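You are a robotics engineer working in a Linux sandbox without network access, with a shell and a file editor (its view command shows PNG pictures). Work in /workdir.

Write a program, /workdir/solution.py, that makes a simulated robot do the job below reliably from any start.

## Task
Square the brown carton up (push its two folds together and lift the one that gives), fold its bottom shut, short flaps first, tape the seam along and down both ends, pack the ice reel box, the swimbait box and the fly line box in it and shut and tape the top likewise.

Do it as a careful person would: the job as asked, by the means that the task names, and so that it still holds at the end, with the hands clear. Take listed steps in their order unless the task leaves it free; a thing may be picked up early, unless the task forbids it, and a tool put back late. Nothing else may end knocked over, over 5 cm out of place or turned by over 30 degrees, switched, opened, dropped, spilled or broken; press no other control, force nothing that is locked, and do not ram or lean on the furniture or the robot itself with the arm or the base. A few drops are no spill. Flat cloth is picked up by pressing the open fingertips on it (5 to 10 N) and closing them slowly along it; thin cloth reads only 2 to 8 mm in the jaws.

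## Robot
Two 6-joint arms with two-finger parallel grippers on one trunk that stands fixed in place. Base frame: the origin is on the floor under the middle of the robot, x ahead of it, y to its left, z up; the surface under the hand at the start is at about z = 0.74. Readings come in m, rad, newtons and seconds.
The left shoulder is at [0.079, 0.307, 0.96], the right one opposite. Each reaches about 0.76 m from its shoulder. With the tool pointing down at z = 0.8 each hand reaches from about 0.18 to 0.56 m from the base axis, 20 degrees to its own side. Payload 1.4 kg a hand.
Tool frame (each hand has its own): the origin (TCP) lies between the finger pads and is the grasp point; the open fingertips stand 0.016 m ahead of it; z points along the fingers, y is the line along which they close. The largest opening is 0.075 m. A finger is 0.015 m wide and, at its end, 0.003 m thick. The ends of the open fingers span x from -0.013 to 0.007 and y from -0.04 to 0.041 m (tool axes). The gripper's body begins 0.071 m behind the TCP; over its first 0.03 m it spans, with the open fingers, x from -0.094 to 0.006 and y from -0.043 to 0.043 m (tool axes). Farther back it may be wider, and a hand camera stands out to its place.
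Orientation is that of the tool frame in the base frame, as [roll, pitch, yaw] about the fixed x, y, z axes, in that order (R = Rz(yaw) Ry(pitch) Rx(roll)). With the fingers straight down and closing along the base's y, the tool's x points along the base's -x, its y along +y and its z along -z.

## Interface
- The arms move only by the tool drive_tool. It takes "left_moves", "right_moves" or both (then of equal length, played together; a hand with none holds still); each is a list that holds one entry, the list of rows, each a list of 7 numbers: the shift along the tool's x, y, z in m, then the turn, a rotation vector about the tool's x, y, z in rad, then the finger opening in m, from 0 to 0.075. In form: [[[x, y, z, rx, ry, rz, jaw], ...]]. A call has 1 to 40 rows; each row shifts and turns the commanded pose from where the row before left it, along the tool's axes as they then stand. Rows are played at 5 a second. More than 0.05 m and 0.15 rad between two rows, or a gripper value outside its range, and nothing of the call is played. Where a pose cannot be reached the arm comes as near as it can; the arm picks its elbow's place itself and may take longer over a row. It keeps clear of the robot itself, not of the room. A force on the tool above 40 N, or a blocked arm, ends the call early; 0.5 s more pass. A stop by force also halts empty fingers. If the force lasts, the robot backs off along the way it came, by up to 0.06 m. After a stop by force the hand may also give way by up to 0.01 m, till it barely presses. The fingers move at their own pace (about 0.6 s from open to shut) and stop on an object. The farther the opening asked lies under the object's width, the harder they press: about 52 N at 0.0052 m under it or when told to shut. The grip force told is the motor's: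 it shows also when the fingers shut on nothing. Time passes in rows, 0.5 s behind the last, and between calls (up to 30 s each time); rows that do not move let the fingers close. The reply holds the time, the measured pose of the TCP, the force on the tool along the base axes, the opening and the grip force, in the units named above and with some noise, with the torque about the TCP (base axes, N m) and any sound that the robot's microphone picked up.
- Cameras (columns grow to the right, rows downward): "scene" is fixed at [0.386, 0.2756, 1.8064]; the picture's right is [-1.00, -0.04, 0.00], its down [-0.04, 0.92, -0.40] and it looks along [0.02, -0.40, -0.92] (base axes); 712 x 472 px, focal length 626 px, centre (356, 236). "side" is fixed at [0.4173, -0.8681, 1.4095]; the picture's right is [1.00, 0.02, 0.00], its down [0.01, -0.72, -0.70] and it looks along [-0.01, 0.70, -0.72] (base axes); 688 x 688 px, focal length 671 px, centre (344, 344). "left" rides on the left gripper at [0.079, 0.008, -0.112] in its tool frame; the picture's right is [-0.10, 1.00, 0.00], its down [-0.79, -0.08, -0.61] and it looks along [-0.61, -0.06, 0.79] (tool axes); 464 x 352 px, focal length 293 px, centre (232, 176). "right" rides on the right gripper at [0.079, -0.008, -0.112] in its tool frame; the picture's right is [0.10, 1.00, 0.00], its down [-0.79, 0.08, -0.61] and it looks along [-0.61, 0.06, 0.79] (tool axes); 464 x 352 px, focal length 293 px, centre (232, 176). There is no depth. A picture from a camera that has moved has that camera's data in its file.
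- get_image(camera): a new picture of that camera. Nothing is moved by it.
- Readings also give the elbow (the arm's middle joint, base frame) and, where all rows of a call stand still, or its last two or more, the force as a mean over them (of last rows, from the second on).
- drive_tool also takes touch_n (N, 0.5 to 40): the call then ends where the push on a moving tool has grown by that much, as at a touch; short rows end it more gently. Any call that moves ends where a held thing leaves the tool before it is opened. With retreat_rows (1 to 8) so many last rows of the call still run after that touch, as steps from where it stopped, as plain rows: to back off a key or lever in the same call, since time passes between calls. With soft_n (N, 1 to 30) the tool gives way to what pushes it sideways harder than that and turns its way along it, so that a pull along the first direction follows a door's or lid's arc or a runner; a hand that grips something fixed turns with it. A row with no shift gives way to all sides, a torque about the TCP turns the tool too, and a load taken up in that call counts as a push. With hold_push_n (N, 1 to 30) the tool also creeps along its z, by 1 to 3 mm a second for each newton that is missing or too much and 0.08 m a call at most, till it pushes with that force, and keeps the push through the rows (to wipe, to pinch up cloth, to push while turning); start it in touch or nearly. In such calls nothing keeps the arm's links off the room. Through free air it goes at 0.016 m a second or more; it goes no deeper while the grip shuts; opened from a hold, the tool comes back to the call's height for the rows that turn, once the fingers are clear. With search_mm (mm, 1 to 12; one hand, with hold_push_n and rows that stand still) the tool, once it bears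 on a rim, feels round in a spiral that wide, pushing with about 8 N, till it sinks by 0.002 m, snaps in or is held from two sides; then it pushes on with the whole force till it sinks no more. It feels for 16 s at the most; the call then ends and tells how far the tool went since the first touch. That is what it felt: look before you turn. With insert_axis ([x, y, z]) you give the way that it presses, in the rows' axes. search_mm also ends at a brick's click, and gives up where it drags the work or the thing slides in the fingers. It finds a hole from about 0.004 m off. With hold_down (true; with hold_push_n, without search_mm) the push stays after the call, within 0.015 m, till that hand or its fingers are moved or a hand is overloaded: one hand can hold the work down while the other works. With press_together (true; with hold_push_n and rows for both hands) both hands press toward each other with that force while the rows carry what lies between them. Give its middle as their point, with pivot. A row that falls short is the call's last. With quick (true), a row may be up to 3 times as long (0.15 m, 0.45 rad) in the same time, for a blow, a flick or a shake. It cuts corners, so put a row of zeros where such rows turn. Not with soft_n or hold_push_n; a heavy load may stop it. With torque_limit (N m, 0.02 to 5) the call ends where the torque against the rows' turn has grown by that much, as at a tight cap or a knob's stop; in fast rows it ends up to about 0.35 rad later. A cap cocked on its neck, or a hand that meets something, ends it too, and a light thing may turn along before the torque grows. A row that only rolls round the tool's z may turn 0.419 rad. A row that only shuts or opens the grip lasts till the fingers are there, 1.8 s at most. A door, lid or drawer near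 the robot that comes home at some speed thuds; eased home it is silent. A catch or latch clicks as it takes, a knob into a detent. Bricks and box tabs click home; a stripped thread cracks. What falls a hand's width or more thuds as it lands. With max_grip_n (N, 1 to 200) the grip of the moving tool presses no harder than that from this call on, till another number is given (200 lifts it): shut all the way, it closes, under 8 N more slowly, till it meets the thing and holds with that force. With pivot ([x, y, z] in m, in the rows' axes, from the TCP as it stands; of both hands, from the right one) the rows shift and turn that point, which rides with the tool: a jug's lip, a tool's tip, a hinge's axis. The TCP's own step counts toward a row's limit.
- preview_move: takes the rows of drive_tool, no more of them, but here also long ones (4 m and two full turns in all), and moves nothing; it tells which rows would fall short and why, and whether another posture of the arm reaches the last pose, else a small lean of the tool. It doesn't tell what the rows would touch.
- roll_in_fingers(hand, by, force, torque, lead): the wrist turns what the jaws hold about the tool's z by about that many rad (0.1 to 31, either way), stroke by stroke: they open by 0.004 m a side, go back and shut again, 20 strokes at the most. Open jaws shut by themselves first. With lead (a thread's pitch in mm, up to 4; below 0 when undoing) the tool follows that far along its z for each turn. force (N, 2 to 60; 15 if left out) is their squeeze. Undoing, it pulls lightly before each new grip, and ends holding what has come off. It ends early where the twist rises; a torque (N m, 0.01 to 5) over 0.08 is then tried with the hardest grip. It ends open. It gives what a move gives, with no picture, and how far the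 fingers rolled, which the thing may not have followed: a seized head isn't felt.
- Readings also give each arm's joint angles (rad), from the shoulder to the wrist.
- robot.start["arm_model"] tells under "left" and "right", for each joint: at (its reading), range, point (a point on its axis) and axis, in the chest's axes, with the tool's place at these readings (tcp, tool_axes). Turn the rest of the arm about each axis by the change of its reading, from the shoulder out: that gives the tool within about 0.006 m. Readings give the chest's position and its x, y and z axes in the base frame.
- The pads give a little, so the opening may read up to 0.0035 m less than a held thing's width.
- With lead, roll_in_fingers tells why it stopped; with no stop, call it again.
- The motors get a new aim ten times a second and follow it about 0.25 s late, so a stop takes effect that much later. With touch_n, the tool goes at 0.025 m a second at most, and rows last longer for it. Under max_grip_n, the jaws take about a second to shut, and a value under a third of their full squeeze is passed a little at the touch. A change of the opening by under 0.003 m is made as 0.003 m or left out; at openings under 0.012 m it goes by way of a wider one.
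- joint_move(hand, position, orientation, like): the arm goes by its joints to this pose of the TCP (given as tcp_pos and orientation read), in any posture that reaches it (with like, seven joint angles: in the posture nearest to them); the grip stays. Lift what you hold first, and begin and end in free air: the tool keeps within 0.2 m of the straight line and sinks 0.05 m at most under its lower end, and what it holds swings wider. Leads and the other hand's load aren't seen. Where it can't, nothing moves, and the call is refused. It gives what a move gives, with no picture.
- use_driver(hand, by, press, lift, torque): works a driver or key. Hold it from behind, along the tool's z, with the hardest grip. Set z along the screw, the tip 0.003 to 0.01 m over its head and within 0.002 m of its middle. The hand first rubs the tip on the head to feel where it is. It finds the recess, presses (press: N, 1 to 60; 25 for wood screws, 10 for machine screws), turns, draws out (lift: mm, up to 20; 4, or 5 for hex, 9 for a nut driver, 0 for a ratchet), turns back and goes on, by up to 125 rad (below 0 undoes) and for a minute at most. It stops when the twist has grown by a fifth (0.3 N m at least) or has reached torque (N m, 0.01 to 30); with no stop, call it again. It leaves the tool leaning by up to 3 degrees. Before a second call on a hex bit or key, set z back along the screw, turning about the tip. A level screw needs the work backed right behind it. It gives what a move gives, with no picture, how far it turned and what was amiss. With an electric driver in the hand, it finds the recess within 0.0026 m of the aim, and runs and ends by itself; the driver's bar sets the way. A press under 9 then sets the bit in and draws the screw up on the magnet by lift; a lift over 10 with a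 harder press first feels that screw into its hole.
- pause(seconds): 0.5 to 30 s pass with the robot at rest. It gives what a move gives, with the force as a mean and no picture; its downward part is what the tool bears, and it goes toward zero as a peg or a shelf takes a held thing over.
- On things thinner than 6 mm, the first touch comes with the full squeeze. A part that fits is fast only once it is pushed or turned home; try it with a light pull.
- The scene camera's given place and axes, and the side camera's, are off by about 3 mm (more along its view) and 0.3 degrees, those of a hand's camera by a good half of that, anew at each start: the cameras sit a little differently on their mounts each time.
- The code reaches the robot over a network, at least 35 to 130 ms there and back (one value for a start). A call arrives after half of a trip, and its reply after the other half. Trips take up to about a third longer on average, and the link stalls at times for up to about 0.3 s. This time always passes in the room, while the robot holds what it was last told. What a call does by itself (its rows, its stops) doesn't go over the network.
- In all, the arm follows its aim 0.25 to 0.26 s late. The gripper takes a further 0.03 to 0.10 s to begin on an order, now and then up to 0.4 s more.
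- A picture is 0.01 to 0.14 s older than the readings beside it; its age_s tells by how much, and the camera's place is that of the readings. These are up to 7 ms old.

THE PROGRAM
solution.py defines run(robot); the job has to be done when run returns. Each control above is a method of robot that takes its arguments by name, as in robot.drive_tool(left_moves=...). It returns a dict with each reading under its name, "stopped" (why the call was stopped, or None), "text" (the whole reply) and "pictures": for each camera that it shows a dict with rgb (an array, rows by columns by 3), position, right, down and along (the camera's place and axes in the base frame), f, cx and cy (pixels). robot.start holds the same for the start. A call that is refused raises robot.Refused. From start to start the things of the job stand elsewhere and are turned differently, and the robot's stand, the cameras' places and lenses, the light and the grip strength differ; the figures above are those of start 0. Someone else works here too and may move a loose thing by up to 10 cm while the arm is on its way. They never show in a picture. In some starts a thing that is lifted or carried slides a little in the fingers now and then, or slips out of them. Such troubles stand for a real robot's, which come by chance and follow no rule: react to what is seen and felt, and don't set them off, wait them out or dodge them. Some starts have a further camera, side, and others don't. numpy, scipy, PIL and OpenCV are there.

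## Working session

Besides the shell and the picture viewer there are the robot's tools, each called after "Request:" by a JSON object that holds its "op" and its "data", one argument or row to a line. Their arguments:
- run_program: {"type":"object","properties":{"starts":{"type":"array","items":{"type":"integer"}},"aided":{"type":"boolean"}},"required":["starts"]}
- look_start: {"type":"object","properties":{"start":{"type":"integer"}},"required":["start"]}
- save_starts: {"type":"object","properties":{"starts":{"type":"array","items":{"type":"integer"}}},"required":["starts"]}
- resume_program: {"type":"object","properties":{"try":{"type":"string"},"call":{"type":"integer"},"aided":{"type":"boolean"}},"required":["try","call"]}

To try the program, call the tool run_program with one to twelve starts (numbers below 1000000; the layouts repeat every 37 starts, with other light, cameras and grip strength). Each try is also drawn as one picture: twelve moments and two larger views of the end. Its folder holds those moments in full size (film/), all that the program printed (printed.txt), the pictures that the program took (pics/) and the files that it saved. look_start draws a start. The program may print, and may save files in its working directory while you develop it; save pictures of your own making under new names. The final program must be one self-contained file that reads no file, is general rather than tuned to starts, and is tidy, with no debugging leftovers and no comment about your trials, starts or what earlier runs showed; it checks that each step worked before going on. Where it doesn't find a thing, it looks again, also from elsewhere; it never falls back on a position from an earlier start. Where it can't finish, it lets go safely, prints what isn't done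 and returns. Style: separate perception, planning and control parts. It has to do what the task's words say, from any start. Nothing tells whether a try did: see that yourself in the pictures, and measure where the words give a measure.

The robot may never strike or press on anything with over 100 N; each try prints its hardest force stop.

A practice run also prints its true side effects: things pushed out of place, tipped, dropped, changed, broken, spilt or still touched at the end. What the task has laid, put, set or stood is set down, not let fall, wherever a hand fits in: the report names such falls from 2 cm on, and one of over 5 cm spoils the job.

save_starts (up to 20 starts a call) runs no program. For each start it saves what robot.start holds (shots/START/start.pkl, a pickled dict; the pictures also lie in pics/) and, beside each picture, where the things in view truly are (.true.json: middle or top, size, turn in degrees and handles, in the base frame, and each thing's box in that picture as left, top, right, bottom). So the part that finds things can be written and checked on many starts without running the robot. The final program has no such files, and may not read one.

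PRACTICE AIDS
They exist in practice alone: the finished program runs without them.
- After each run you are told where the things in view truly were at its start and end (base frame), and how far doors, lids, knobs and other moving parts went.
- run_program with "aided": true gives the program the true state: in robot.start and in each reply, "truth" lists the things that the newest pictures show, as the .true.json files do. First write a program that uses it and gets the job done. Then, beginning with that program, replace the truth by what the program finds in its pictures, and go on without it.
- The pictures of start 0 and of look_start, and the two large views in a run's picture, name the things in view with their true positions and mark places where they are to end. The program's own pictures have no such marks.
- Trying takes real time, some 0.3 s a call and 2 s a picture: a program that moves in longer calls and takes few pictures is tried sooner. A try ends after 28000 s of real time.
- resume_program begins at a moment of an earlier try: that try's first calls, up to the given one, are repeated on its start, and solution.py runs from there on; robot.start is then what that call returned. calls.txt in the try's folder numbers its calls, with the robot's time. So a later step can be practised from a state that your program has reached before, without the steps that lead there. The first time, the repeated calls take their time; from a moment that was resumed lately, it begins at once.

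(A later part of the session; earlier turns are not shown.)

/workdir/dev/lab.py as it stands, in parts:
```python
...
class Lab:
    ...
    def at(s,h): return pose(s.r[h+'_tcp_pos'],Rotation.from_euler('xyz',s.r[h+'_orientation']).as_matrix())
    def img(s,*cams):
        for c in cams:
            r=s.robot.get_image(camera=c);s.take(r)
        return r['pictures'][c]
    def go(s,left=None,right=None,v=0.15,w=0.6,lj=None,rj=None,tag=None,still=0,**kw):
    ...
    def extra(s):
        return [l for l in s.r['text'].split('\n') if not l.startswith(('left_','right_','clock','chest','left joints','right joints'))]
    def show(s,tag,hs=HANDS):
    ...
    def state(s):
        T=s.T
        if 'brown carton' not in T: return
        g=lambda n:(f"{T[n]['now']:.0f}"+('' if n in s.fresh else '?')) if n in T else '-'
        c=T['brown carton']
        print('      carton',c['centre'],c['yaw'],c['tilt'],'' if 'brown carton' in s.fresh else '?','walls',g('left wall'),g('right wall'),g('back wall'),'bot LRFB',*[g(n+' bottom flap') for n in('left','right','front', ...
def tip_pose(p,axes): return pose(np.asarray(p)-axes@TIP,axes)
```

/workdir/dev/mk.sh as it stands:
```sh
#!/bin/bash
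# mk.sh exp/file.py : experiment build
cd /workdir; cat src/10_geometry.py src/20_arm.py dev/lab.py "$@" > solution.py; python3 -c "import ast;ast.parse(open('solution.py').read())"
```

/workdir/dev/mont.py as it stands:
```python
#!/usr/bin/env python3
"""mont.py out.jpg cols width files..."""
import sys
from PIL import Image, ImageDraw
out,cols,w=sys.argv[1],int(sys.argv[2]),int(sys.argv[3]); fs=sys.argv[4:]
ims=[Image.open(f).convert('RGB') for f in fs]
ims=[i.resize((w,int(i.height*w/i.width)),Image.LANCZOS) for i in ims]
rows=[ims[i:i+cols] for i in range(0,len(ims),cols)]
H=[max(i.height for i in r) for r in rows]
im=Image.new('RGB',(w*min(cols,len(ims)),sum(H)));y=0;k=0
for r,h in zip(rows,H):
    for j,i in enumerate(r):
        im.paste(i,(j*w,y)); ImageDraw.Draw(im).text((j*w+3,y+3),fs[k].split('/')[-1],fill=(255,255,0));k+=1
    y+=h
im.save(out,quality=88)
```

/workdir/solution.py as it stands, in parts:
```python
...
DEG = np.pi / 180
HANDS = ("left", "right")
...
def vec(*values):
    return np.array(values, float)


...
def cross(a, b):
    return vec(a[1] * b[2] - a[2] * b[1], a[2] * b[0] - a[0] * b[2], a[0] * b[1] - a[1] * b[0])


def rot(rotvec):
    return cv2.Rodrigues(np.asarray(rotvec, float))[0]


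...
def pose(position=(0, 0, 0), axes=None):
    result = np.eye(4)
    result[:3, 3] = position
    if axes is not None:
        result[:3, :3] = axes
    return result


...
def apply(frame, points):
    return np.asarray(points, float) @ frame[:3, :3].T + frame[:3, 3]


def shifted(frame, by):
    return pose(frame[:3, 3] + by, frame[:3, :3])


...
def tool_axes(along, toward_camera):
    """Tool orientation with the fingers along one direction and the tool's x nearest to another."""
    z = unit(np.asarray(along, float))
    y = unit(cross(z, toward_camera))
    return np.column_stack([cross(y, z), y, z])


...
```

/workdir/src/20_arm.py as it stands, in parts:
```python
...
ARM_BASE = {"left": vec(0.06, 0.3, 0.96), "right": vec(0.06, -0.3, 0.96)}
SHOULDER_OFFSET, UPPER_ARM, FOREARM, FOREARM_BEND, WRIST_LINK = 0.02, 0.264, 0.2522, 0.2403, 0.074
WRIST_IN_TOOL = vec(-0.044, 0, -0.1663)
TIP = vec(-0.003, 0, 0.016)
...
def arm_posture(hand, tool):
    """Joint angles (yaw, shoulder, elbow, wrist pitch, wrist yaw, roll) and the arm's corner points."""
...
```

```bash
cd /workdir; grep -v carton runs/004_start11/printed.txt | head -22; dev/mont.py v/a.jpg 3 600 $(ls runs/004_start11/pics/*.png | grep -v 000_ | head -6)
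```

```text
[-0.152  0.923  1.469  0.818 -0.871  0.09 ] [-0.333  0.458  2.12   0.635  0.519 -0.143]
above t=2.8 | l p[0.422 0.12  0.801] e[-0.1  1.3  0.5] 0.6d F[-0.9, -0.3, 0.3] g0.0 | r p[ 0.33  -0.313  0.804] e[-0.  -1.4  0.1] 0.1d F[-0.3, 1.0, 1.3] g0.0
[0.15, 0.915, 0.0, 1.475, 0.815, 0.71, -0.086] [-0.337, 0.459, 0.0, 2.117, 0.637, 1.054, -0.147]
z0.02 t=4.2 | l p[0.422 0.12  0.771] e[0.5 0.9 0.7] 0.6d F[-1.7, 0.0, 1.1] g0.0 | r p[ 0.33  -0.312  0.774] e[-0.  -0.2 -0.1] 0.3d F[-0.5, 0.5, 0.9] g0.0
z0.01 t=5.2 | l p[0.422 0.118 0.766] e[ 0.6 -0.5  5.4] 0.1d F[-2.4, 1.0, 5.1] g0.0 | r p[ 0.33  -0.313  0.764] e[-0.6 -0.6 -0.1] 0.3d F[0.8, -0.4, -0.1] g0.0
z0.005 t=6.0 | l p[0.422 0.117 0.766] e[ 0.2 -1.7 10.9] 1.1d F[-2.0, 1.8, 11.6] g0.0 | r p[ 0.33  -0.313  0.759] e[-0.2 -0.7  0.1] 0.2d F[0.2, 0.2, 0.6] g0.0
z0 t=6.8 | l p[0.422 0.115 0.767] e[ 0.8 -3.6 16.9] 2.6d F[-3.7, 4.1, 19.5] g0.0 | r p[ 0.33  -0.312  0.756] e[-0.1 -0.3  1.7] 0.2d F[0.3, -2.6, 6.6] g0.0
z-0.005 t=7.6 | l p[0.424 0.112 0.768] e[ 2.1 -6.9 23.1] 4.4d F[-3.4, 2.3, 21.1] g0.0 | r p[ 0.33  -0.312  0.755] e[-0.3  0.2  6. ] 0.7d F[0.0, -7.8, 19.5] g0.0
z-0.01 t=8.4 | l p[0.427 0.106 0.768] e[  5.5 -12.2  28.1] 6.6d F[-2.8, 0.5, 24.3] g0.0 | r p[ 0.328 -0.311  0.754] e[-2.5  1.2 10.1] 1.8d F[-1.4, -13.0, 26.8] g0.0
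z-0.01 t=9.2 | l p[0.427 0.106 0.768] e[  5.6 -12.2  28.1] 6.6d F[-2.4, 0.8, 24.5] g0.0 | r p[ 0.328 -0.311  0.754] e[-2.5  1.3 10.1] 1.8d F[-1.3, -12.0, 26.7] g0.0
z-0.01 t=10.0 | l p[0.427 0.106 0.768] e[  5.7 -12.2  28. ] 6.6d F[-1.9, 1.4, 24.0] g0.0 | r p[ 0.328 -0.311  0.754] e[-2.5  1.3 10.1] 1.8d F[-2.5, -12.1, 27.9] g0.0
z0.02 t=11.4 | l p[0.422 0.118 0.771] e[ 0.5 -1.   0.5] 0.8d F[1.6, 0.4, -0.4] g0.0 | r p[ 0.33  -0.311  0.774] e[-0.1  0.9  0.6] 0.7d F[0.7, -0.2, -1.0] g0.0
z0.0 t=12.6 | l p[0.422 0.116 0.767] e[ 0.1 -3.1 17. ] 2.6d F[-3.5, 3.9, 17.8] g0.0 | r p[ 0.33  -0.311  0.756] e[-0.   1.   2.1] 0.6d F[-1.2, -0.7, 3.0] g0.0
d0.01 t=14.1 | l p[0.425 0.099 0.763] e[ 6.9 -5.3 12.5] 4.2d F[-1.1, -0.4, 10.3] g0.0 | r p[ 0.329 -0.307  0.755] e[ -3.9 -10.2   1.2] 2.5d F[-1.7, -14.7, 21.0] g0.0
d0.003 t=15.1 | l p[0.422 0.094 0.758] e[ 5.  -2.9  8. ] 2.7d F[1.2, 1.6, 8.8] g0.0 | r p[ 0.327 -0.306  0.755] e[ -7.3 -15.2   0.9] 4.4d F[-3.0, -19.7, 27.0] g0.0
d0 t=15.9 | l p[0.422 0.092 0.757] e[ 5.6 -2.6  7.2] 3.0d F[0.9, 2.0, 7.8] g0.0 | r p[ 0.327 -0.305  0.755] e[ -8.  -17.8   0.7] 5.1d F[-3.3, -21.2, 30.4] g0.0
d-0.003 t=16.7 | l p[0.421 0.088 0.757] e[ 5.6 -3.4  6.4] 2.6d F[2.4, 0.4, 6.4] g0.0 | r p[ 0.327 -0.305  0.754] e[ -8.6 -20.1   0.6] 5.9d F[-4.8, -20.8, 31.1] g0.0
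a5 t=17.7 | r p[ 0.332 -0.289  0.76 ] e[-4.7 -9.4 -5.8] 3.2d F[0.1, -3.9, -0.5] g0.0
a10 t=18.7 | r p[ 0.335 -0.287  0.772] e[-2.7 -9.2 -6.5] 3.2d F[0.0, -3.1, -2.2] g0.0
a20 t=20.0 | r p[ 0.335 -0.284  0.795] e[ -3.9 -12.4  -7. ] 3.9d F[-1.5, -6.9, -0.4] g0.0
a30 t=21.2 | r p[ 0.336 -0.279  0.816] e[ -5.5 -17.5  -8.8] 5.7d F[-1.6, -9.0, 1.2] g0.0
a45 t=22.6 | r p[ 0.334 -0.267  0.841] e[-11.3 -28.4 -13.8] 9.4d F[-4.4, -13.6, 2.0] g0.0
```

View /workdir/v/a.jpg

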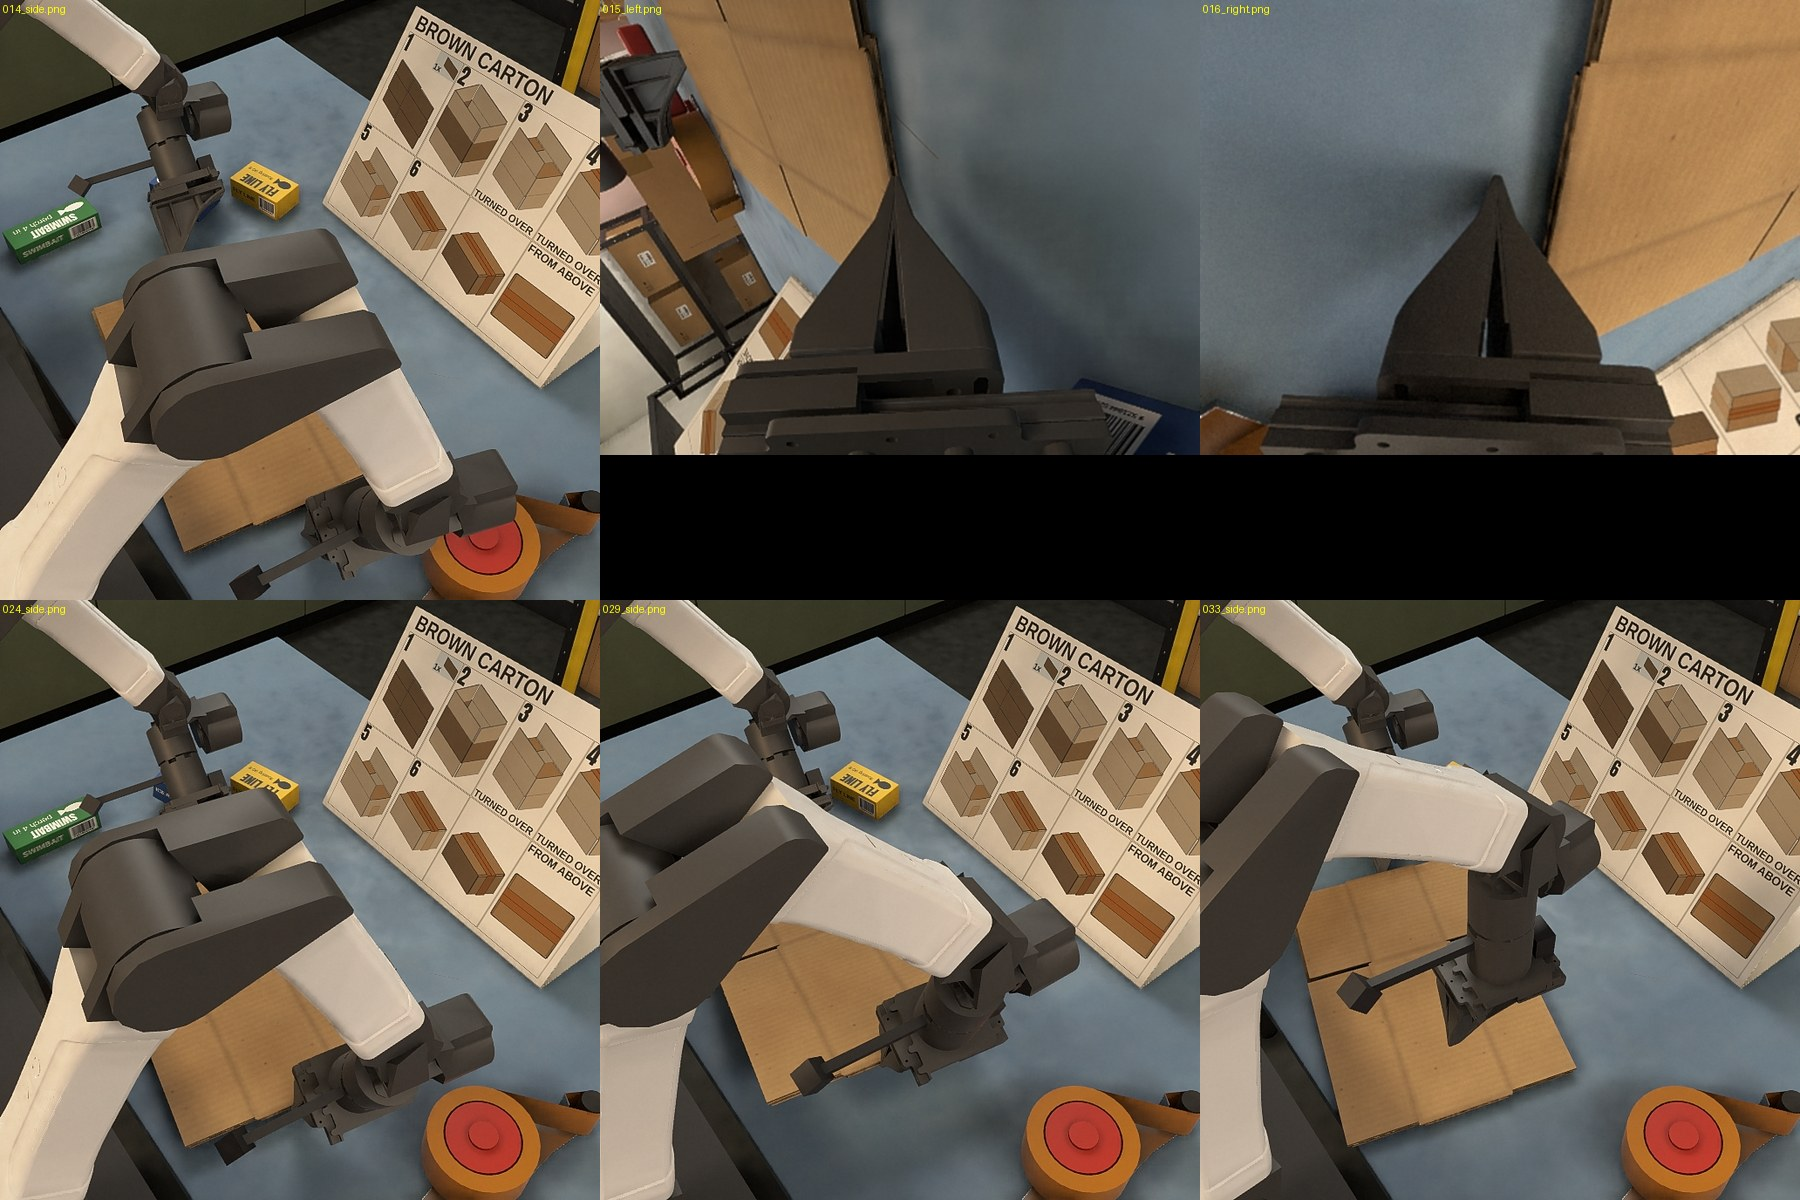

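```bash
cd /workdir
cat >> src/20_arm.py <<'E'
def arm_forward(hand, joints):
    """Tool pose for these joint angles, with a point on each joint's axis and the axes."""
    yaw, lift, bend, wrist_pitch, wrist_yaw, roll = joints
    out = vec(np.cos(yaw), np.sin(yaw), 0)
    across = cross(Z, out)

    def in_plane(angle):
        return np.sin(angle) * out + np.cos(angle) * Z

    pitch = lift + bend + wrist_pitch
    shoulder = ARM_BASE[hand] + SHOULDER_OFFSET * out
    elbow = shoulder + UPPER_ARM * in_plane(lift)
    wrist = elbow + FOREARM * in_plane(lift + bend - FOREARM_BEND)
    centre = wrist + WRIST_LINK * in_plane(pitch)
    axis = in_plane(pitch - np.pi / 2)
    along = rot(axis * wrist_yaw) @ in_plane(pitch)
    axes = tool_axes(along, -axis) @ rot(Z * roll)
    points = np.array([ARM_BASE[hand], shoulder, elbow, wrist, centre, centre])
    return pose(centre - axes @ WRIST_IN_TOOL, axes), points, np.array([Z, across, across, across, axis, along])


E
cat >> dev/lab.py <<'E'
def logk(L,h):
    q=arm_posture(h,L.at(h))[0];qc=arm_posture(h,L.cmd[h])[0];T,P,A=arm_forward(h,q)
    F=np.array(L.r[h+'_contact_force']);M=np.array(L.r[h+'_moment'])
    tau=np.cross(A,T[:3,3]-P)@F+A@M
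    print('K',h,*np.round(q-qc,4),*np.round(tau,3))
KJ=vec(80,80,80,20,15,15)
def push(h,T,F,at=None):
    q=arm_posture(h,T)[0];_,P,A=arm_forward(h,q)
    p=apply(T,TIP) if at is None else at
    return arm_forward(h,q+np.cross(A,p-P)@F/KJ)[0]
E
cat > exp/sq2.py <<'E'
def run(robot):
    L=Lab(robot);L.state()
    c=L.T['brown carton'];a=c['yaw']*DEG;u=vec(np.cos(a),np.sin(a),0);n=cross(Z,u)
    o=vec(*c['centre'][:2],0.74)
    lf=o-0.11*u;hinge=o+0.11*u;rf=o+0.26*u
    first=True
    for tl,tr in((15,15),(30,5),(5,30)):
        Rl=tool_axes(-Z*np.cos(tl*DEG)+u*np.sin(tl*DEG),-n);Rr=tool_axes(-Z*np.cos(tr*DEG)-u*np.sin(tr*DEG),-n)
        pl=tip_pose(lf-0.025*u+0.03*Z,Rl);pr=tip_pose(rf+0.025*u+0.03*Z,Rr)
        if first:
            L.go(left=[shifted(pl,.08*Z),pl],right=[shifted(pr,.08*Z),pr],lj=0,rj=0,tag='above')
            L.go(left=shifted(pl,-.036*Z),right=shifted(pr,-.036*Z),v=0.04,tag='down')
            zl,zr=[apply(L.at(h),TIP)[2]-.74+.002 for h in HANDS];print(zl,zr)
            L.img('side')
        first=False
        L.go(left=shifted(pl,(zl-.03)*Z),right=shifted(pr,(zr-.03)*Z),v=0.04)
        pl=tip_pose(lf-0.002*u+zl*Z,Rl);pr=tip_pose(rf+0.002*u+zr*Z,Rr)
        for F,up in ((0,0),(5,0),(15,0),(25,0.001),(32,0.002),(32,0.006),(32,0.012),(32,0.02),(10,0.02),(3,0)):
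            r=L.go(left=push('left',pl,F*u),right=push('right',shifted(pr,up*Z),-F*u),v=0.04)
            print(F,up,r['left_contact_force'],r['right_contact_force'],apply(L.at('left'),TIP),apply(L.at('right'),TIP),L.T['left wall']['now'],L.T['brown carton']['centre'],L.T['back wall']['pivot'])
            logk(L,'left');logk(L,'right')
            if r['stopped']:break
            if up==0.006:L.img('left','right','side')
            if L.T['left wall']['now']>5: return
E
dev/mk.sh exp/sq2.py
```

```text
(no output)
```

Request:
{"op": "run_program", "data": {
  "starts": [5],
  "aided": true
}}

```text
start 5: the program ran to its end; ended at 48 s after 36 calls; force stops 1, the hardest at 41 N; side effects: order carton back is still touched; picture: runs/005_start5/film.png
truly, at the start (base frame, m): brown carton middle [0.411, -0.037, 0.742], turned -76.0 degrees; ice reel box middle [0.404, 0.22, 0.76], turned -75.0 degrees; brown carton inside top [0.367, -0.048, 0.818], turned -76.0 degrees; swimbait box middle [0.392, 0.356, 0.755], turned 152.0 degrees; fly line box middle [0.561, 0.262, 0.757], turned 23.0 degrees; brown carton left bottom flap middle [0.32, -0.024, 0.748], turned to 0.0 degrees (shut 90.0, open 0.0); brown carton front bottom flap middle [0.325, -0.059, 0.742], turned to 0.0 degrees (shut 90.0, open 0.0); brown carton left wall middle [0.402, -0.003, 0.748], turned to 2.0 degrees (shut 90.0, open 0.0); brown carton back bottom flap middle [0.362, -0.205, 0.751], turned to 0.0 degrees (shut 90.0, open 0.0); brown carton left top flap middle [0.484, 0.018, 0.748], turned to 0.0 degrees (shut 90.0, open 0.0); brown carton back wall middle [0.448, -0.183, 0.751], turned to 178.0 degrees (shut 90.0, open 0.0); brown carton right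 bottom flap middle [0.374, -0.238, 0.744], turned to -0.0 degrees (shut 90.0, open 0.0); brown carton front top flap middle [0.497, -0.015, 0.742], turned to 0.0 degrees (shut 90.0, open 0.0); brown carton right wall middle [0.456, -0.217, 0.744], turned to 2.0 degrees (shut 90.0, open 0.0); brown carton back top flap middle [0.534, -0.161, 0.751], turned to 0.0 degrees (shut 90.0, open 0.0); brown carton right top flap middle [0.539, -0.196, 0.744], turned to -0.0 degrees (shut 90.0, open 0.0)
truly, at the end (base frame, m): ice reel box middle [0.4, 0.261, 0.76], turned -78.0 degrees; brown carton inside top [0.305, 0.078, 0.818], turned -78.0 degrees; swimbait box middle [0.392, 0.356, 0.755], turned 152.0 degrees; fly line box middle [0.561, 0.262, 0.757], turned 23.0 degrees; brown carton front top flap middle [0.435, 0.105, 0.742], turned to 0.1 degrees (shut 90.0, open 0.0); brown carton left wall middle [0.341, 0.122, 0.748], turned to 2.0 degrees (shut 90.0, open 0.0); brown carton back wall middle [0.378, -0.06, 0.751], turned to 178.0 degrees (shut 90.0, open 0.0); brown carton left top flap middle [0.424, 0.139, 0.748], turned to 0.1 degrees (shut 90.0, open 0.0); brown carton back top flap middle [0.465, -0.042, 0.751], turned to 0.1 degrees (shut 90.0, open 0.0); red tape gun middle [0.407, -0.416, 0.769], turned 9.0 degrees; brown carton right wall middle [0.385, -0.094, 0.744], turned to 2.0 degrees (shut 90.0, open 0.0); brown carton right top flap middle [0.469, -0.077, 0.744], turned to 0.1 degrees (shut 90.0, open 0.0); brown carton front bottom flap middle [0.261, 0.069, 0.742], turned to 0.3 degrees (shut 90.0, open 0.0); brown carton left bottom flap middle [0.258, 0.105, 0.748], turned to 0.1 degrees (shut 90.0, open 0.0); brown carton back bottom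 flap middle [0.291, -0.077, 0.751], turned to 0.2 degrees (shut 90.0, open 0.0); brown carton right bottom flap middle [0.302, -0.111, 0.744], turned to 0.0 degrees (shut 90.0, open 0.0)
truly, parts that move: brown carton left bottom flap turns from 90 (shut) to 0 (open) degrees: 0 at the start, 0 to 0.1 on the way, 0.1 at the end; brown carton front bottom flap turns from 90 (shut) to 0 (open) degrees: 0 at the start, 0 to 0.3 on the way, 0.3 at the end; brown carton left wall turns from 90 (shut) to 0 (open) degrees: 2 at the start, 2 to 2 on the way, 2 at the end; brown carton back bottom flap turns from 90 (shut) to 0 (open) degrees: 0 at the start, 0 to 0.2 on the way, 0.2 at the end; brown carton left top flap turns from 90 (shut) to 0 (open) degrees: 0 at the start, 0 to 0.1 on the way, 0.1 at the end; brown carton back wall turns from 90 (shut) to 0 (open) degrees: 178 at the start, 178 to 178 on the way, 178 at the end; brown carton right bottom flap turns from 90 (shut) to 0 (open) degrees: -0 at the start, -0.1 to -0 on the way, 0 at the end; brown carton front top flap turns from 90 (shut) to 0 (open) degrees: 0 at the start, 0 to 0.1 on the way, 0.1 at the end
rdest at 41 N']
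25 0.001 [0.2, -0.4, 0.0] [2.1, -0.5, -1.1] [ 0.431 -0.048  0.81 ] [ 0.432 -0.189  0.766] 2.0 [0.347, 0.095, 0.745] [0.4, -0.167, 0.749]
K left 0.0041 -0.0094 0.006 -0.0557 -0.0174 -0.0179 -0.118 -0.056 -0.132 -0.085 0.007 0.041
K right 0.0017 0.0041 0.0182 0.0057 0.0525 -0.0133 -0.395 0.0 -0.476 -0.489 -0.085 -0.055
   ! ['stops so far: 1, the hardest at 41 N']
32 0.002 [1.2, -1.1, -0.3] [2.2, 0.3, 0.2] [ 0.435 -0.076  0.835] [ 0.423 -0.166  0.776] 2.0 [0.347, 0.095, 0.745] [0.4, -0.167, 0.749]
K left 0.005 -0.0096 0.0034 -0.0518 -0.015 -0.0182 -0.014 -0.027 -0.401 -0.287 0.08 0.025
K right 0.0022 0.0005 0.0187 0.0029 0.0522 -0.015 -0.148 -0.493 -0.659 -0.362 0.159 -0.024
   ! ['stops so far: 1, the hardest at 41 N']
32 0.006 [2.1, -0.5, -0.3] [0.3, -0.9, -1.1] [ 0.435 -0.076  0.835] [ 0.423 -0.165  0.778] 2.0 [0.347, 0.095, 0.745] [0.4, -0.167, 0.749]
K left 0.0051 -0.0085 0.0018 -0.0506 -0.0161 -0.0163 0.598 -0.067 -0.518 -0.36 0.253 -0.02
K right 0.0029 0.0055 0.0197 -0.0011 0.0521 -0.0136 -0.365 0.333 0.036 -0.18 -0.209 -0.063
   ! ['stops so far: 1, the hardest at 41 N']
32 0.012 [1.5, -0.6, -0.7] [-0.8, 0.1, -1.2] [ 0.435 -0.076  0.835] [ 0.424 -0.166  0.784] 2.0 [0.347, 0.095, 0.745] [0.4, -0.167, 0.749]
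K left 0.0051 -0.0085 0.0018 -0.0506 -0.0161 -0.0163 0.32 0.19 -0.244 -0.225 0.174 -0.009
K right 0.0023 0.0118 0.0081 0.0079 0.0514 -0.0141 0.184 0.531 0.317 -0.043 -0.209 -0.07
   ! ['stops so far: 1, the hardest at 41 N']
32 0.02 [1.6, -0.9, -0.9] [1.0, -1.1, -0.7] [ 0.435 -0.076  0.835] [ 0.424 -0.166  0.793] 2.0 [0.347, 0.095, 0.745] [0.4, -0.167, 0.749]
K left 0.0049 -0.0088 0.0024 -0.0509 -0.016 -0.0165 0.207 0.283 -0.237 -0.234 0.18 0.026
K right 0.0009 0.0096 0.0126 0.0073 0.0512 -0.0164 -0.524 0.09 -0.182 -0.24 -0.166 -0.052
   ! ['stops so far: 1, the hardest at 41 N']
10 0.02 [-1.8, 0.6, 0.5] [2.0, -0.8, -0.6] [0.413 0.013 0.767] [ 0.454 -0.241  0.768] 2.0 [0.347, 0.095, 0.745] [0.4, -0.167, 0.749]
K left 0.0 -0.0094 0.0047 -0.0641 -0.0325 -0.0198 -0.341 0.085 0.531 0.379 -0.152 0.074
K right -0.0017 0.0117 0.0188 0.0059 0.0658 -0.004 -0.402 -0.131 -0.5 -0.446 -0.094 -0.049
   ! ['stops so far: 1, the hardest at 41 N']
3 0 [-1.1, -0.5, 0.8] [-2.0, 1.7, 0.8] [0.402 0.041 0.752] [ 0.464 -0.267  0.745] 2.0 [0.347, 0.095, 0.745] [0.4, -0.167, 0.749]
K left -0.0018 -0.0105 -0.0018 -0.0634 -0.0421 -0.0238 -0.451 -0.2 0.08 0.143 -0.21 -0.016
K right -0.0007 0.0064 0.0201 0.0066 0.0675 -0.0003 0.761 0.131 0.551 0.516 0.191 0.07
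```

```bash
cd /workdir; grep -v 'stops so far: 1, the hardest at 41 N.\]' runs/005_start5/printed.txt | head -56 | cut -c1-170; dev/mont.py v/a.jpg 4 480 $(ls runs/005_start5/pics/*.png | grep -v 000_ | head -4)
```

```text
      carton [0.411, -0.037, 0.742] -76.0 0  walls 2 2 178 bot LRFB 0 -0 0 0 top 0 -0 0 0
above t=3.6 | l p[0.374 0.098 0.786] e[-0.   0.3  0.3] 0.3d F[0.2, 0.6, 0.1] g0.0 | r p[ 0.478 -0.317  0.787] e[-0.2  1.   1.3] 0.7d F[-0.3, -0.9, 0.9] g0.0
      carton [0.411, -0.037, 0.742] -76.0 0  walls 2 2 178 bot LRFB 0 -0 0 0 top 0 -0 0? 0
down t=5.2 | l p[0.373 0.097 0.754] e[-1.4 -0.3  4.2] 0.5d F[-0.3, 2.4, 11.0] g0.0 | r p[ 0.481 -0.314  0.756] e[2.6 4.8 6.1] 1.5d F[0.1, 1.1, 9.6] g0.0
      carton [0.411, -0.037, 0.742] -76.0 0  walls 2 2 178 bot LRFB 0 -0 0 0 top 0 -0 0? 0
0.00024038466636233484 0.002277801467186145
0 0 [-1.2, 1.6, 2.9] [2.9, -3.3, 3.2] [0.385 0.071 0.741] [ 0.48  -0.297  0.742] 2.0 [0.411, -0.037, 0.742] [0.475, -0.289, 0.749]
K left 0.001 -0.0016 -0.0016 -0.0005 -0.0045 0.0073 0.253 -0.726 0.131 0.372 -0.051 0.039
K right -0.0011 -0.0013 -0.0049 -0.0151 -0.0249 -0.0138 -1.355 -1.899 -1.615 -0.555 -0.478 -0.154
5 0 [0.6, 2.8, -1.1] [3.6, -7.7, 5.7] [0.383 0.067 0.745] [ 0.475 -0.287  0.742] 2.0 [0.409, -0.04, 0.743] [0.476, -0.291, 0.748]
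K left 0.0048 0.0009 0.0083 0.054 0.0418 0.0135 1.091 0.599 0.556 0.227 0.579 0.068
K right -0.0098 -0.0069 -0.0014 -0.0261 -0.066 -0.0205 -3.25 -3.043 -2.319 -0.596 -1.132 -0.255
15 0 [-5.1, 16.4, -2.2] [4.2, -20.7, 13.9] [0.373 0.062 0.752] [ 0.473 -0.282  0.74 ] 2.0 [0.401, -0.041, 0.747] [0.476, -0.29, 0.748]
K left 0.0123 0.0086 0.0191 0.1997 0.1258 0.0475 3.986 3.266 5.368 2.976 2.068 0.642
K right -0.0269 -0.0146 -0.0135 -0.0597 -0.2281 -0.0552 -8.797 -6.39 -3.895 -0.254 -3.275 -0.555
   ! ['stops so far: 1, the hardest at 41 N', 'stopped in row 6 (right hand): the force on the tool passed its limit at 41 N (the readings are from after the stop); the c
   stopped stopped in row 6 (right hand): the force on the tool passed its limit at 41 N (the readings are from after the stop); the commanded pose is now the measured on
25 0.001 [0.1, 0.3, -1.5] [2.9, -2.8, 8.3] [0.353 0.07  0.76 ] [ 0.473 -0.288  0.741] 2.0 [0.386, -0.032, 0.742] [0.469, -0.279, 0.749]
K left 0.0 0.0 0.0 0.0 0.0 0.0 0.07 0.58 0.339 0.03 0.159 0.055
K right 0.0 0.0 0.0 0.0 0.0 0.0 -1.121 -3.848 -2.402 -0.204 -0.548 -0.175
0 0 [-1.5, 1.2, 3.0] [3.2, -4.1, 4.9] [0.393 0.057 0.746] [ 0.475 -0.289  0.741] 2.0 [0.395, -0.042, 0.742] [0.466, -0.292, 0.749]
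K left -0.0073 0.0069 -0.001 -0.0724 -0.0382 -0.0404 0.012 -0.696 0.179 0.283 -0.267 -0.01
K right -0.0055 0.0067 -0.0067 0.0022 0.0266 -0.0084 -1.728 -2.601 -2.026 -0.559 -0.654 -0.177
5 0 [0.8, -0.3, -0.9] [3.3, -5.3, 5.4] [0.4   0.044 0.754] [ 0.469 -0.271  0.741] 2.0 [0.387, -0.026, 0.742] [0.461, -0.275, 0.749]
K left -0.0082 0.0136 0.0025 -0.0801 -0.0238 -0.037 0.088 0.204 -0.121 -0.096 0.102 -0.004
K right -0.0085 0.0008 -0.0001 -0.0084 0.0125 -0.0061 -2.232 -2.716 -2.033 -0.456 -0.854 -0.225
15 0 [0.6, 1.0, -0.5] [0.7, -0.1, 1.0] [0.412 0.014 0.781] [ 0.448 -0.22   0.744] 2.0 [0.367, 0.027, 0.742] [0.44, -0.223, 0.749]
K left -0.0054 0.0089 0.0077 -0.0883 -0.013 -0.0413 0.512 0.216 0.105 0.048 0.208 0.029
K right -0.0023 0.0032 -0.0004 0.0053 0.0494 -0.0024 -0.081 -0.489 -0.375 -0.07 0.001 0.001
25 0.001 [0.1, -1.2, -1.2] [-0.4, -0.3, -0.3] [ 0.418 -0.015  0.811] [ 0.428 -0.182  0.751] 2.0 [0.353, 0.067, 0.742] [0.415, -0.185, 0.751]
K left -0.003 0.007 0.0109 -0.0946 -0.0135 -0.0414 -0.382 0.425 0.106 0.006 0.055 0.009
K right -0.0028 -0.0053 0.012 0.0 0.0458 -0.0064 -0.056 0.165 0.166 0.046 -0.085 -0.03
32 0.002 [0.4, -0.1, -0.8] [-0.4, -0.1, -0.4] [ 0.42  -0.034  0.833] [ 0.416 -0.157  0.759] 2.0 [0.347, 0.095, 0.745] [0.403, -0.159, 0.759]
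K left 0.0002 0.0058 0.0111 -0.0914 -0.0133 -0.04 0.083 0.3 0.09 0.015 0.123 0.042
K right -0.0034 -0.005 0.0003 0.0085 0.0416 -0.0063 0.008 0.199 0.174 0.035 -0.101 0.0
32 0.006 [-1.1, 0.2, -0.7] [-0.1, -0.5, -1.5] [ 0.42  -0.034  0.833] [ 0.415 -0.157  0.761] 2.0 [0.347, 0.095, 0.745] [0.402, -0.159, 0.76]
K left 0.0006 0.0062 0.0104 -0.0907 -0.0136 -0.0396 -0.263 0.449 0.568 0.253 -0.03 0.022
K right -0.003 0.0019 0.0013 0.0063 0.043 -0.0059 -0.154 0.541 0.243 -0.109 -0.229 -0.063
32 0.012 [-0.8, -0.4, -0.2] [1.0, 0.0, -0.5] [ 0.42  -0.034  0.833] [ 0.415 -0.156  0.768] 2.0 [0.347, 0.095, 0.745] [0.402, -0.159, 0.749]
K left 0.0004 0.006 0.0101 -0.0904 -0.0134 -0.0398 -0.379 0.165 0.248 0.118 -0.074 -0.011
K right -0.0028 0.0015 0.0023 0.0073 0.0479 -0.0061 -0.116 -0.016 -0.274 -0.266 -0.074 -0.042
32 0.02 [-0.6, 0.6, -0.1] [0.8, 0.2, -0.6] [ 0.42  -0.034  0.833] [ 0.415 -0.156  0.775] 2.0 [0.347, 0.095, 0.745] [0.402, -0.159, 0.749]
K left 0.0008 0.0063 0.0111 -0.0932 -0.0151 -0.0406 0.019 0.113 0.269 0.109 -0.022 0.042
K right -0.0043 0.0055 0.0004 0.0088 0.0517 -0.0058 -0.048 0.075 -0.181 -0.22 -0.041 0.0
10 0.02 [-1.6, 0.1, 1.1] [0.1, -0.1, -0.3] [0.408 0.026 0.77 ] [ 0.456 -0.239  0.763] 2.0 [0.347, 0.095, 0.745] [0.402, -0.159, 0.749]
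K left -0.0066 0.0112 0.0013 -0.0916 -0.0311 -0.0431 -0.409 -0.192 0.301 0.19 -0.312 -0.016
K right -0.005 0.0081 -0.0058 0.013 0.0668 0.0044 -0.045 0.094 0.016 -0.042 0.002 -0.012
3 0 [0.5, -0.2, -0.3] [0.9, 0.3, 2.3] [0.4   0.047 0.752] [ 0.465 -0.267  0.741] 2.0 [0.347, 0.095, 0.745] [0.402, -0.159, 0.749]
K left -0.0067 0.0137 -0.0072 -0.0787 -0.0375 -0.0403 0.055 0.05 -0.11 -0.052 0.046 -0.024
K right -0.0016 0.0035 0.0058 0.0064 0.0648 0.0092 0.084 -1.047 -0.687 -0.068 0.087 0.037
0 0 [0.7, 5.6, 15.4] [3.7, -1.8, 11.5] [0.395 0.058 0.75 ] [ 0.472 -0.283  0.746] 2.0 [0.347, 0.095, 0.745] [0.401, -0.158, 0.749]
K left 0.0011 -0.0243 0.0026 -0.0486 -0.0383 -0.012 2.004 -5.538 -2.326 0.522 0.117 0.138
K right -0.0045 -0.0034 0.0158 0.0034 0.0565 -0.0018 -0.517 -5.427 -3.058 0.002 -0.119 0.008
5 0 [0.0, 0.7, -0.2] [0.0, 0.0, -0.7] [0.403 0.038 0.754] [ 0.461 -0.262  0.746] 2.0 [0.347, 0.095, 0.745] [0.4, -0.167, 0.749]
K left 0.0002 -0.0094 0.002 -0.0496 -0.0254 -0.0157 0.217 0.148 0.179 0.086 0.1 0.051
K right 0.0001 0.0052 0.0153 0.0101 0.0485 -0.0004 -0.02 0.288 0.118 -0.044 -0.077 0.02
```

View /workdir/v/a.jpg

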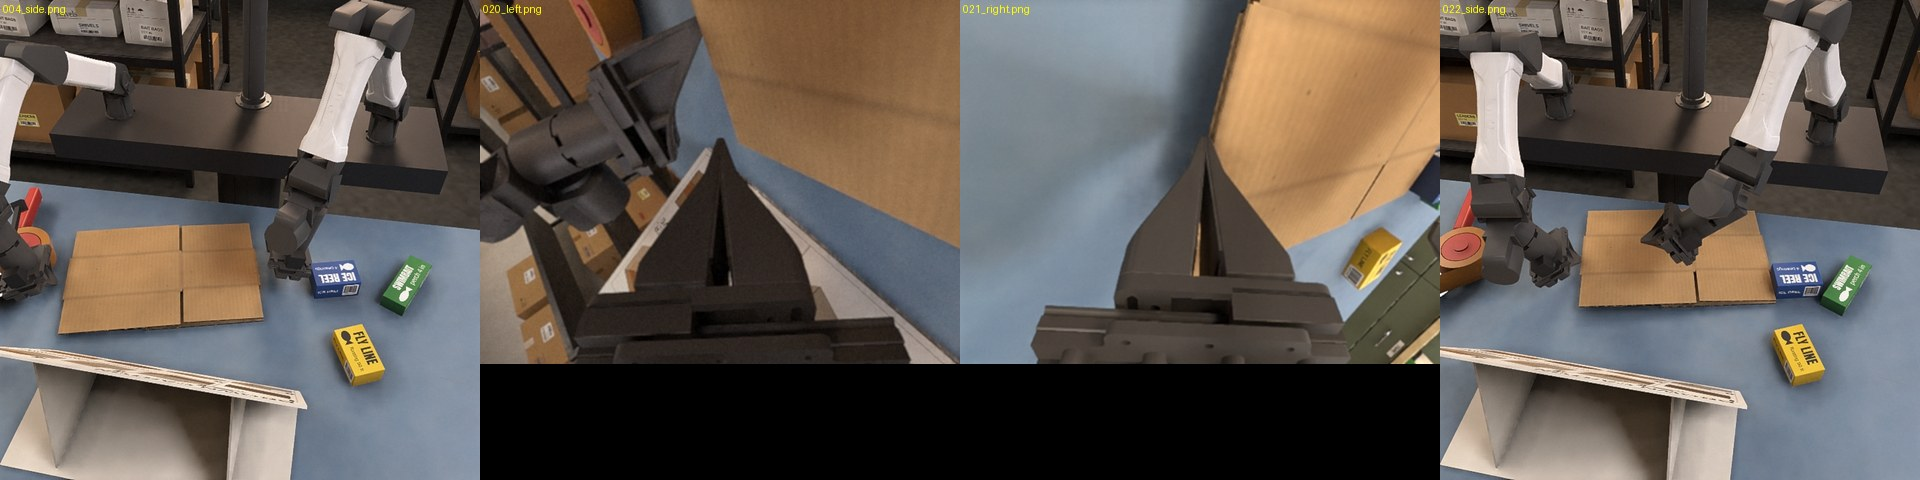

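```bash
cd /workdir
sed -i 's/^KJ=.*/KJ=vec(320,400,300,15,15,15)/' dev/lab.py
sed -i "s/'left joints','right joints'/'left joints','right joints','stops so far'/" dev/lab.py
cat > exp/sq3.py <<'E'
def run(robot):
    L=Lab(robot);L.state()
    first=True
    for tl,tr,hr in((35,0,0.004),(35,35,0.004),(35,35,0.006),(35,35,0.008)):
        c=L.T['brown carton'];a=c['yaw']*DEG;u=vec(np.cos(a),np.sin(a),0);n=cross(Z,u)
        o=vec(*c['centre'][:2],0.74)
        lf=o-0.11*u;hinge=o+0.11*u;rf=o+0.26*u
        Rl=tool_axes(-Z*np.cos(tl*DEG)+u*np.sin(tl*DEG),-n);Rr=tool_axes(-Z*np.cos(tr*DEG)-u*np.sin(tr*DEG),-n)
        pl=tip_pose(lf-0.02*u+0.03*Z,Rl);pr=tip_pose(rf+0.02*u+0.03*Z,Rr)
        L.go(left=[shifted(pl,.08*first*Z),pl],right=[shifted(pr,.08*first*Z),pr],lj=0,rj=0)
        L.go(left=shifted(pl,-.036*Z),right=shifted(pr,-.036*Z),v=0.04,tag='down')
        zl,zr=[apply(L.at(h),TIP)[2]-.74 for h in HANDS];print('---',tl,tr,hr,zl,zr)
        first=False
        L.go(left=shifted(pl,(zl-.029)*Z),right=shifted(pr,(zr+hr-.03)*Z),v=0.04)
        pl=tip_pose(lf-0.004*u+zl*Z,Rl);pr=tip_pose(rf+0.002*u+(zr+hr)*Z,Rr)
        L.go(left=[shifted(pl,.001*Z),push('left',pl,-8*Z)],v=0.04)
        for F,up in ((0,0),(6,0),(14,0.0),(22,0.0),(22,0.004),(22,0.010),(4,0.003)):
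            r=L.go(left=push('left',pl,0.8*F*u-8*Z),right=push('right',shifted(pr,up*Z),-F*u),v=0.04)
            print(F,up,r['left_contact_force'],r['right_contact_force'],apply(L.at('left'),TIP),apply(L.at('right'),TIP),L.T['left wall']['now'],L.T['brown carton']['centre'],L.T['back wall']['pivot'][2])
            if r['stopped']:return
            if up==0.004:L.img('left','right')
            if L.T['left wall']['now']>5: return
        L.go(left=shifted(pl,-0.02*u+0.01*Z),right=shifted(pr,0.02*u+0.005*Z),v=0.04)
E
dev/mk.sh exp/sq3.py
```

```text
(no output)
```

Request:
{"op": "run_program", "data": {
  "starts": [5],
  "aided": true
}}

```text
start 5: the program ran to its end; ended at 66 s after 56 calls; force stops 0; side effects: none; picture: runs/006_start5/film.png
truly, at the start (base frame, m): brown carton middle [0.411, -0.037, 0.742], turned -76.0 degrees; ice reel box middle [0.404, 0.22, 0.76], turned -75.0 degrees; brown carton inside top [0.367, -0.048, 0.818], turned -76.0 degrees; swimbait box middle [0.392, 0.356, 0.755], turned 152.0 degrees; fly line box middle [0.561, 0.262, 0.757], turned 23.0 degrees; brown carton left bottom flap middle [0.32, -0.024, 0.748], turned to 0.0 degrees (shut 90.0, open 0.0); brown carton front bottom flap middle [0.325, -0.059, 0.742], turned to 0.0 degrees (shut 90.0, open 0.0); brown carton left wall middle [0.402, -0.003, 0.748], turned to 2.0 degrees (shut 90.0, open 0.0); brown carton back bottom flap middle [0.362, -0.205, 0.751], turned to 0.0 degrees (shut 90.0, open 0.0); brown carton left top flap middle [0.484, 0.018, 0.748], turned to 0.0 degrees (shut 90.0, open 0.0); brown carton back wall middle [0.448, -0.183, 0.751], turned to 178.0 degrees (shut 90.0, open 0.0); brown carton right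 bottom flap middle [0.374, -0.238, 0.744], turned to -0.0 degrees (shut 90.0, open 0.0); brown carton front top flap middle [0.497, -0.015, 0.742], turned to 0.0 degrees (shut 90.0, open 0.0); brown carton right wall middle [0.456, -0.217, 0.744], turned to 2.0 degrees (shut 90.0, open 0.0); brown carton back top flap middle [0.534, -0.161, 0.751], turned to 0.0 degrees (shut 90.0, open 0.0); brown carton right top flap middle [0.539, -0.196, 0.744], turned to -0.0 degrees (shut 90.0, open 0.0)
truly, at the end (base frame, m): brown carton middle [0.422, -0.06, 0.742], turned -78.0 degrees; ice reel box middle [0.404, 0.22, 0.76], turned -75.0 degrees; brown carton inside top [0.379, -0.069, 0.818], turned -78.0 degrees; swimbait box middle [0.392, 0.356, 0.755], turned 152.0 degrees; fly line box middle [0.561, 0.262, 0.757], turned 23.0 degrees; red tape gun middle [0.395, -0.412, 0.769], turned 9.0 degrees; brown carton left wall middle [0.415, -0.025, 0.748], turned to 2.0 degrees (shut 90.0, open 0.0); brown carton right top flap middle [0.543, -0.223, 0.744], turned to -0.0 degrees (shut 90.0, open 0.0); brown carton back wall middle [0.453, -0.206, 0.751], turned to 178.0 degrees (shut 90.0, open 0.0); brown carton right bottom flap middle [0.377, -0.258, 0.744], turned to -0.0 degrees (shut 90.0, open 0.0); brown carton left bottom flap middle [0.332, -0.043, 0.748], turned to 0.0 degrees (shut 90.0, open 0.0); brown carton left top flap middle [0.498, -0.008, 0.748], turned to 0.0 degrees (shut 90.0, open 0.0); brown carton back top flap middle [0.54, -0.188, 0.751], turned to 0.0 degrees (shut 90.0, open 0.0); brown carton back bottom flap middle [0.366, -0.224, 0.751], turned to 0.0 degrees (shut 90.0, open 0.0); brown carton front bottom flap middle [0.335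, -0.078, 0.742], turned to 0.1 degrees (shut 90.0, open 0.0); brown carton front top flap middle [0.509, -0.041, 0.742], turned to 0.0 degrees (shut 90.0, open 0.0)
truly, parts that move: brown carton left bottom flap turns from 90 (shut) to 0 (open) degrees: 0 at the start, 0 to 0 on the way, 0 at the end; brown carton front bottom flap turns from 90 (shut) to 0 (open) degrees: 0 at the start, 0 to 0.1 on the way, 0.1 at the end; brown carton left wall turns from 90 (shut) to 0 (open) degrees: 2 at the start, 2 to 2 on the way, 2 at the end; brown carton back bottom flap turns from 90 (shut) to 0 (open) degrees: 0 at the start, 0 to 0 on the way, 0 at the end; brown carton left top flap turns from 90 (shut) to 0 (open) degrees: 0 at the start, 0 to 0 on the way, 0 at the end; brown carton back wall turns from 90 (shut) to 0 (open) degrees: 178 at the start, 178 to 178 on the way, 178 at the end; brown carton right bottom flap turns from 90 (shut) to 0 (open) degrees: -0 at the start, -0 to -0 on the way, -0 at the end; brown carton front top flap turns from 90 (shut) to 0 (open) degrees: 0 at the start, 0 to 0 on the way, 0 at the end
0.749
22 0.01 [0.8, 0.6, -0.5] [1.5, -0.9, -0.1] [0.397 0.056 0.752] [ 0.458 -0.237  0.803] 2.0 [0.414, -0.041, 0.742] 0.749
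4 0.003 [0.3, 0.3, 2.7] [-1.8, -0.2, 0.0] [0.385 0.075 0.738] [ 0.475 -0.275  0.774] 2.0 [0.414, -0.04, 0.742] 0.749
down t=37.4 | l p[0.378 0.093 0.751] e[ 0.2 -1.1  3.8] 0.5d F[-2.0, 6.3, 9.0] g0.0 | r p[ 0.483 -0.306  0.772] e[ 1.6 15.5 25. ] 5.6d F[5.5, -0.4, 21.6] g0.0
      carton [0.414, -0.04, 0.742] -76.0 0  walls 2 2 178 bot LRFB 0 -0 0 0 top 0 -0 0? 0
--- 35 35 0.006 -0.0021928139803254476 0.019760009388089972
0 0 [-1.3, 3.5, 9.5] [2.9, -1.2, -0.3] [0.385 0.073 0.737] [ 0.476 -0.294  0.764] 2.0 [0.414, -0.04, 0.742] 0.749
6 0 [-0.9, 7.3, 9.4] [-2.8, 0.4, 0.5] [0.385 0.071 0.738] [ 0.471 -0.281  0.773] 2.0 [0.414, -0.04, 0.742] 0.749
14 0.0 [0.2, 0.7, 0.4] [0.7, -1.0, -0.2] [0.395 0.061 0.742] [ 0.465 -0.263  0.784] 2.0 [0.417, -0.047, 0.742] 0.749
22 0.0 [-0.8, 0.0, 0.2] [-1.1, 0.6, 0.3] [0.402 0.049 0.752] [ 0.46  -0.247  0.797] 2.0 [0.417, -0.049, 0.742] 0.749
22 0.004 [-1.2, 0.0, -0.1] [-1.1, 0.4, 0.1] [0.402 0.049 0.752] [ 0.459 -0.247  0.799] 2.0 [0.417, -0.049, 0.742] 0.749
22 0.01 [-1.4, 0.9, 0.1] [1.4, 0.0, -0.1] [0.402 0.049 0.752] [ 0.459 -0.247  0.806] 2.0 [0.417, -0.049, 0.742] 0.749
4 0.003 [-0.9, -0.4, 2.6] [0.1, -0.1, 0.2] [0.391 0.067 0.737] [ 0.474 -0.283  0.775] 2.0 [0.417, -0.049, 0.742] 0.749
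down t=53.0 | l p[0.382 0.086 0.751] e[-0.6 -0.3  3.6] 0.6d F[-0.6, 3.9, 7.8] g0.0 | r p[ 0.482 -0.328  0.762] e[ 2.6  3.3 14.9] 1.0d F[5.0, 0.2, 18.5] g0.0
      carton [0.417, -0.049, 0.742] -77.0 0  walls 2 2 178 bot LRFB 0 -0 0 0 top 0 -0 0? 0
--- 35 35 0.008 -0.0023406782623283107 0.008989321612671741
0 0 [-0.7, 3.4, 10.5] [2.2, -1.1, -1.0] [0.39  0.064 0.737] [ 0.475 -0.305  0.757] 2.0 [0.417, -0.049, 0.742] 0.749
6 0 [-2.2, 6.6, 9.5] [-0.7, 0.5, -0.7] [0.39  0.063 0.738] [ 0.471 -0.291  0.764] 2.0 [0.417, -0.049, 0.742] 0.749
14 0.0 [-0.5, 0.3, 0.0] [-2.4, 0.5, 0.3] [0.399 0.052 0.741] [ 0.464 -0.273  0.776] 2.0 [0.421, -0.056, 0.742] 0.749
22 0.0 [0.1, -0.5, -0.5] [1.7, -1.0, -0.3] [0.407 0.039 0.752] [ 0.458 -0.256  0.789] 2.0 [0.422, -0.06, 0.742] 0.749
22 0.004 [-0.4, 0.6, -0.1] [0.4, -0.4, -0.5] [0.407 0.039 0.752] [ 0.457 -0.256  0.791] 2.0 [0.422, -0.06, 0.742] 0.749
22 0.01 [-0.1, 0.3, -0.1] [2.8, -0.8, -0.8] [0.407 0.039 0.752] [ 0.458 -0.256  0.796] 2.0 [0.422, -0.06, 0.742] 0.749
4 0.003 [-0.1, -2.3, 3.3] [2.1, -0.6, -0.9] [0.397 0.057 0.738] [ 0.472 -0.293  0.766] 2.0 [0.422, -0.06, 0.742] 0.749
```

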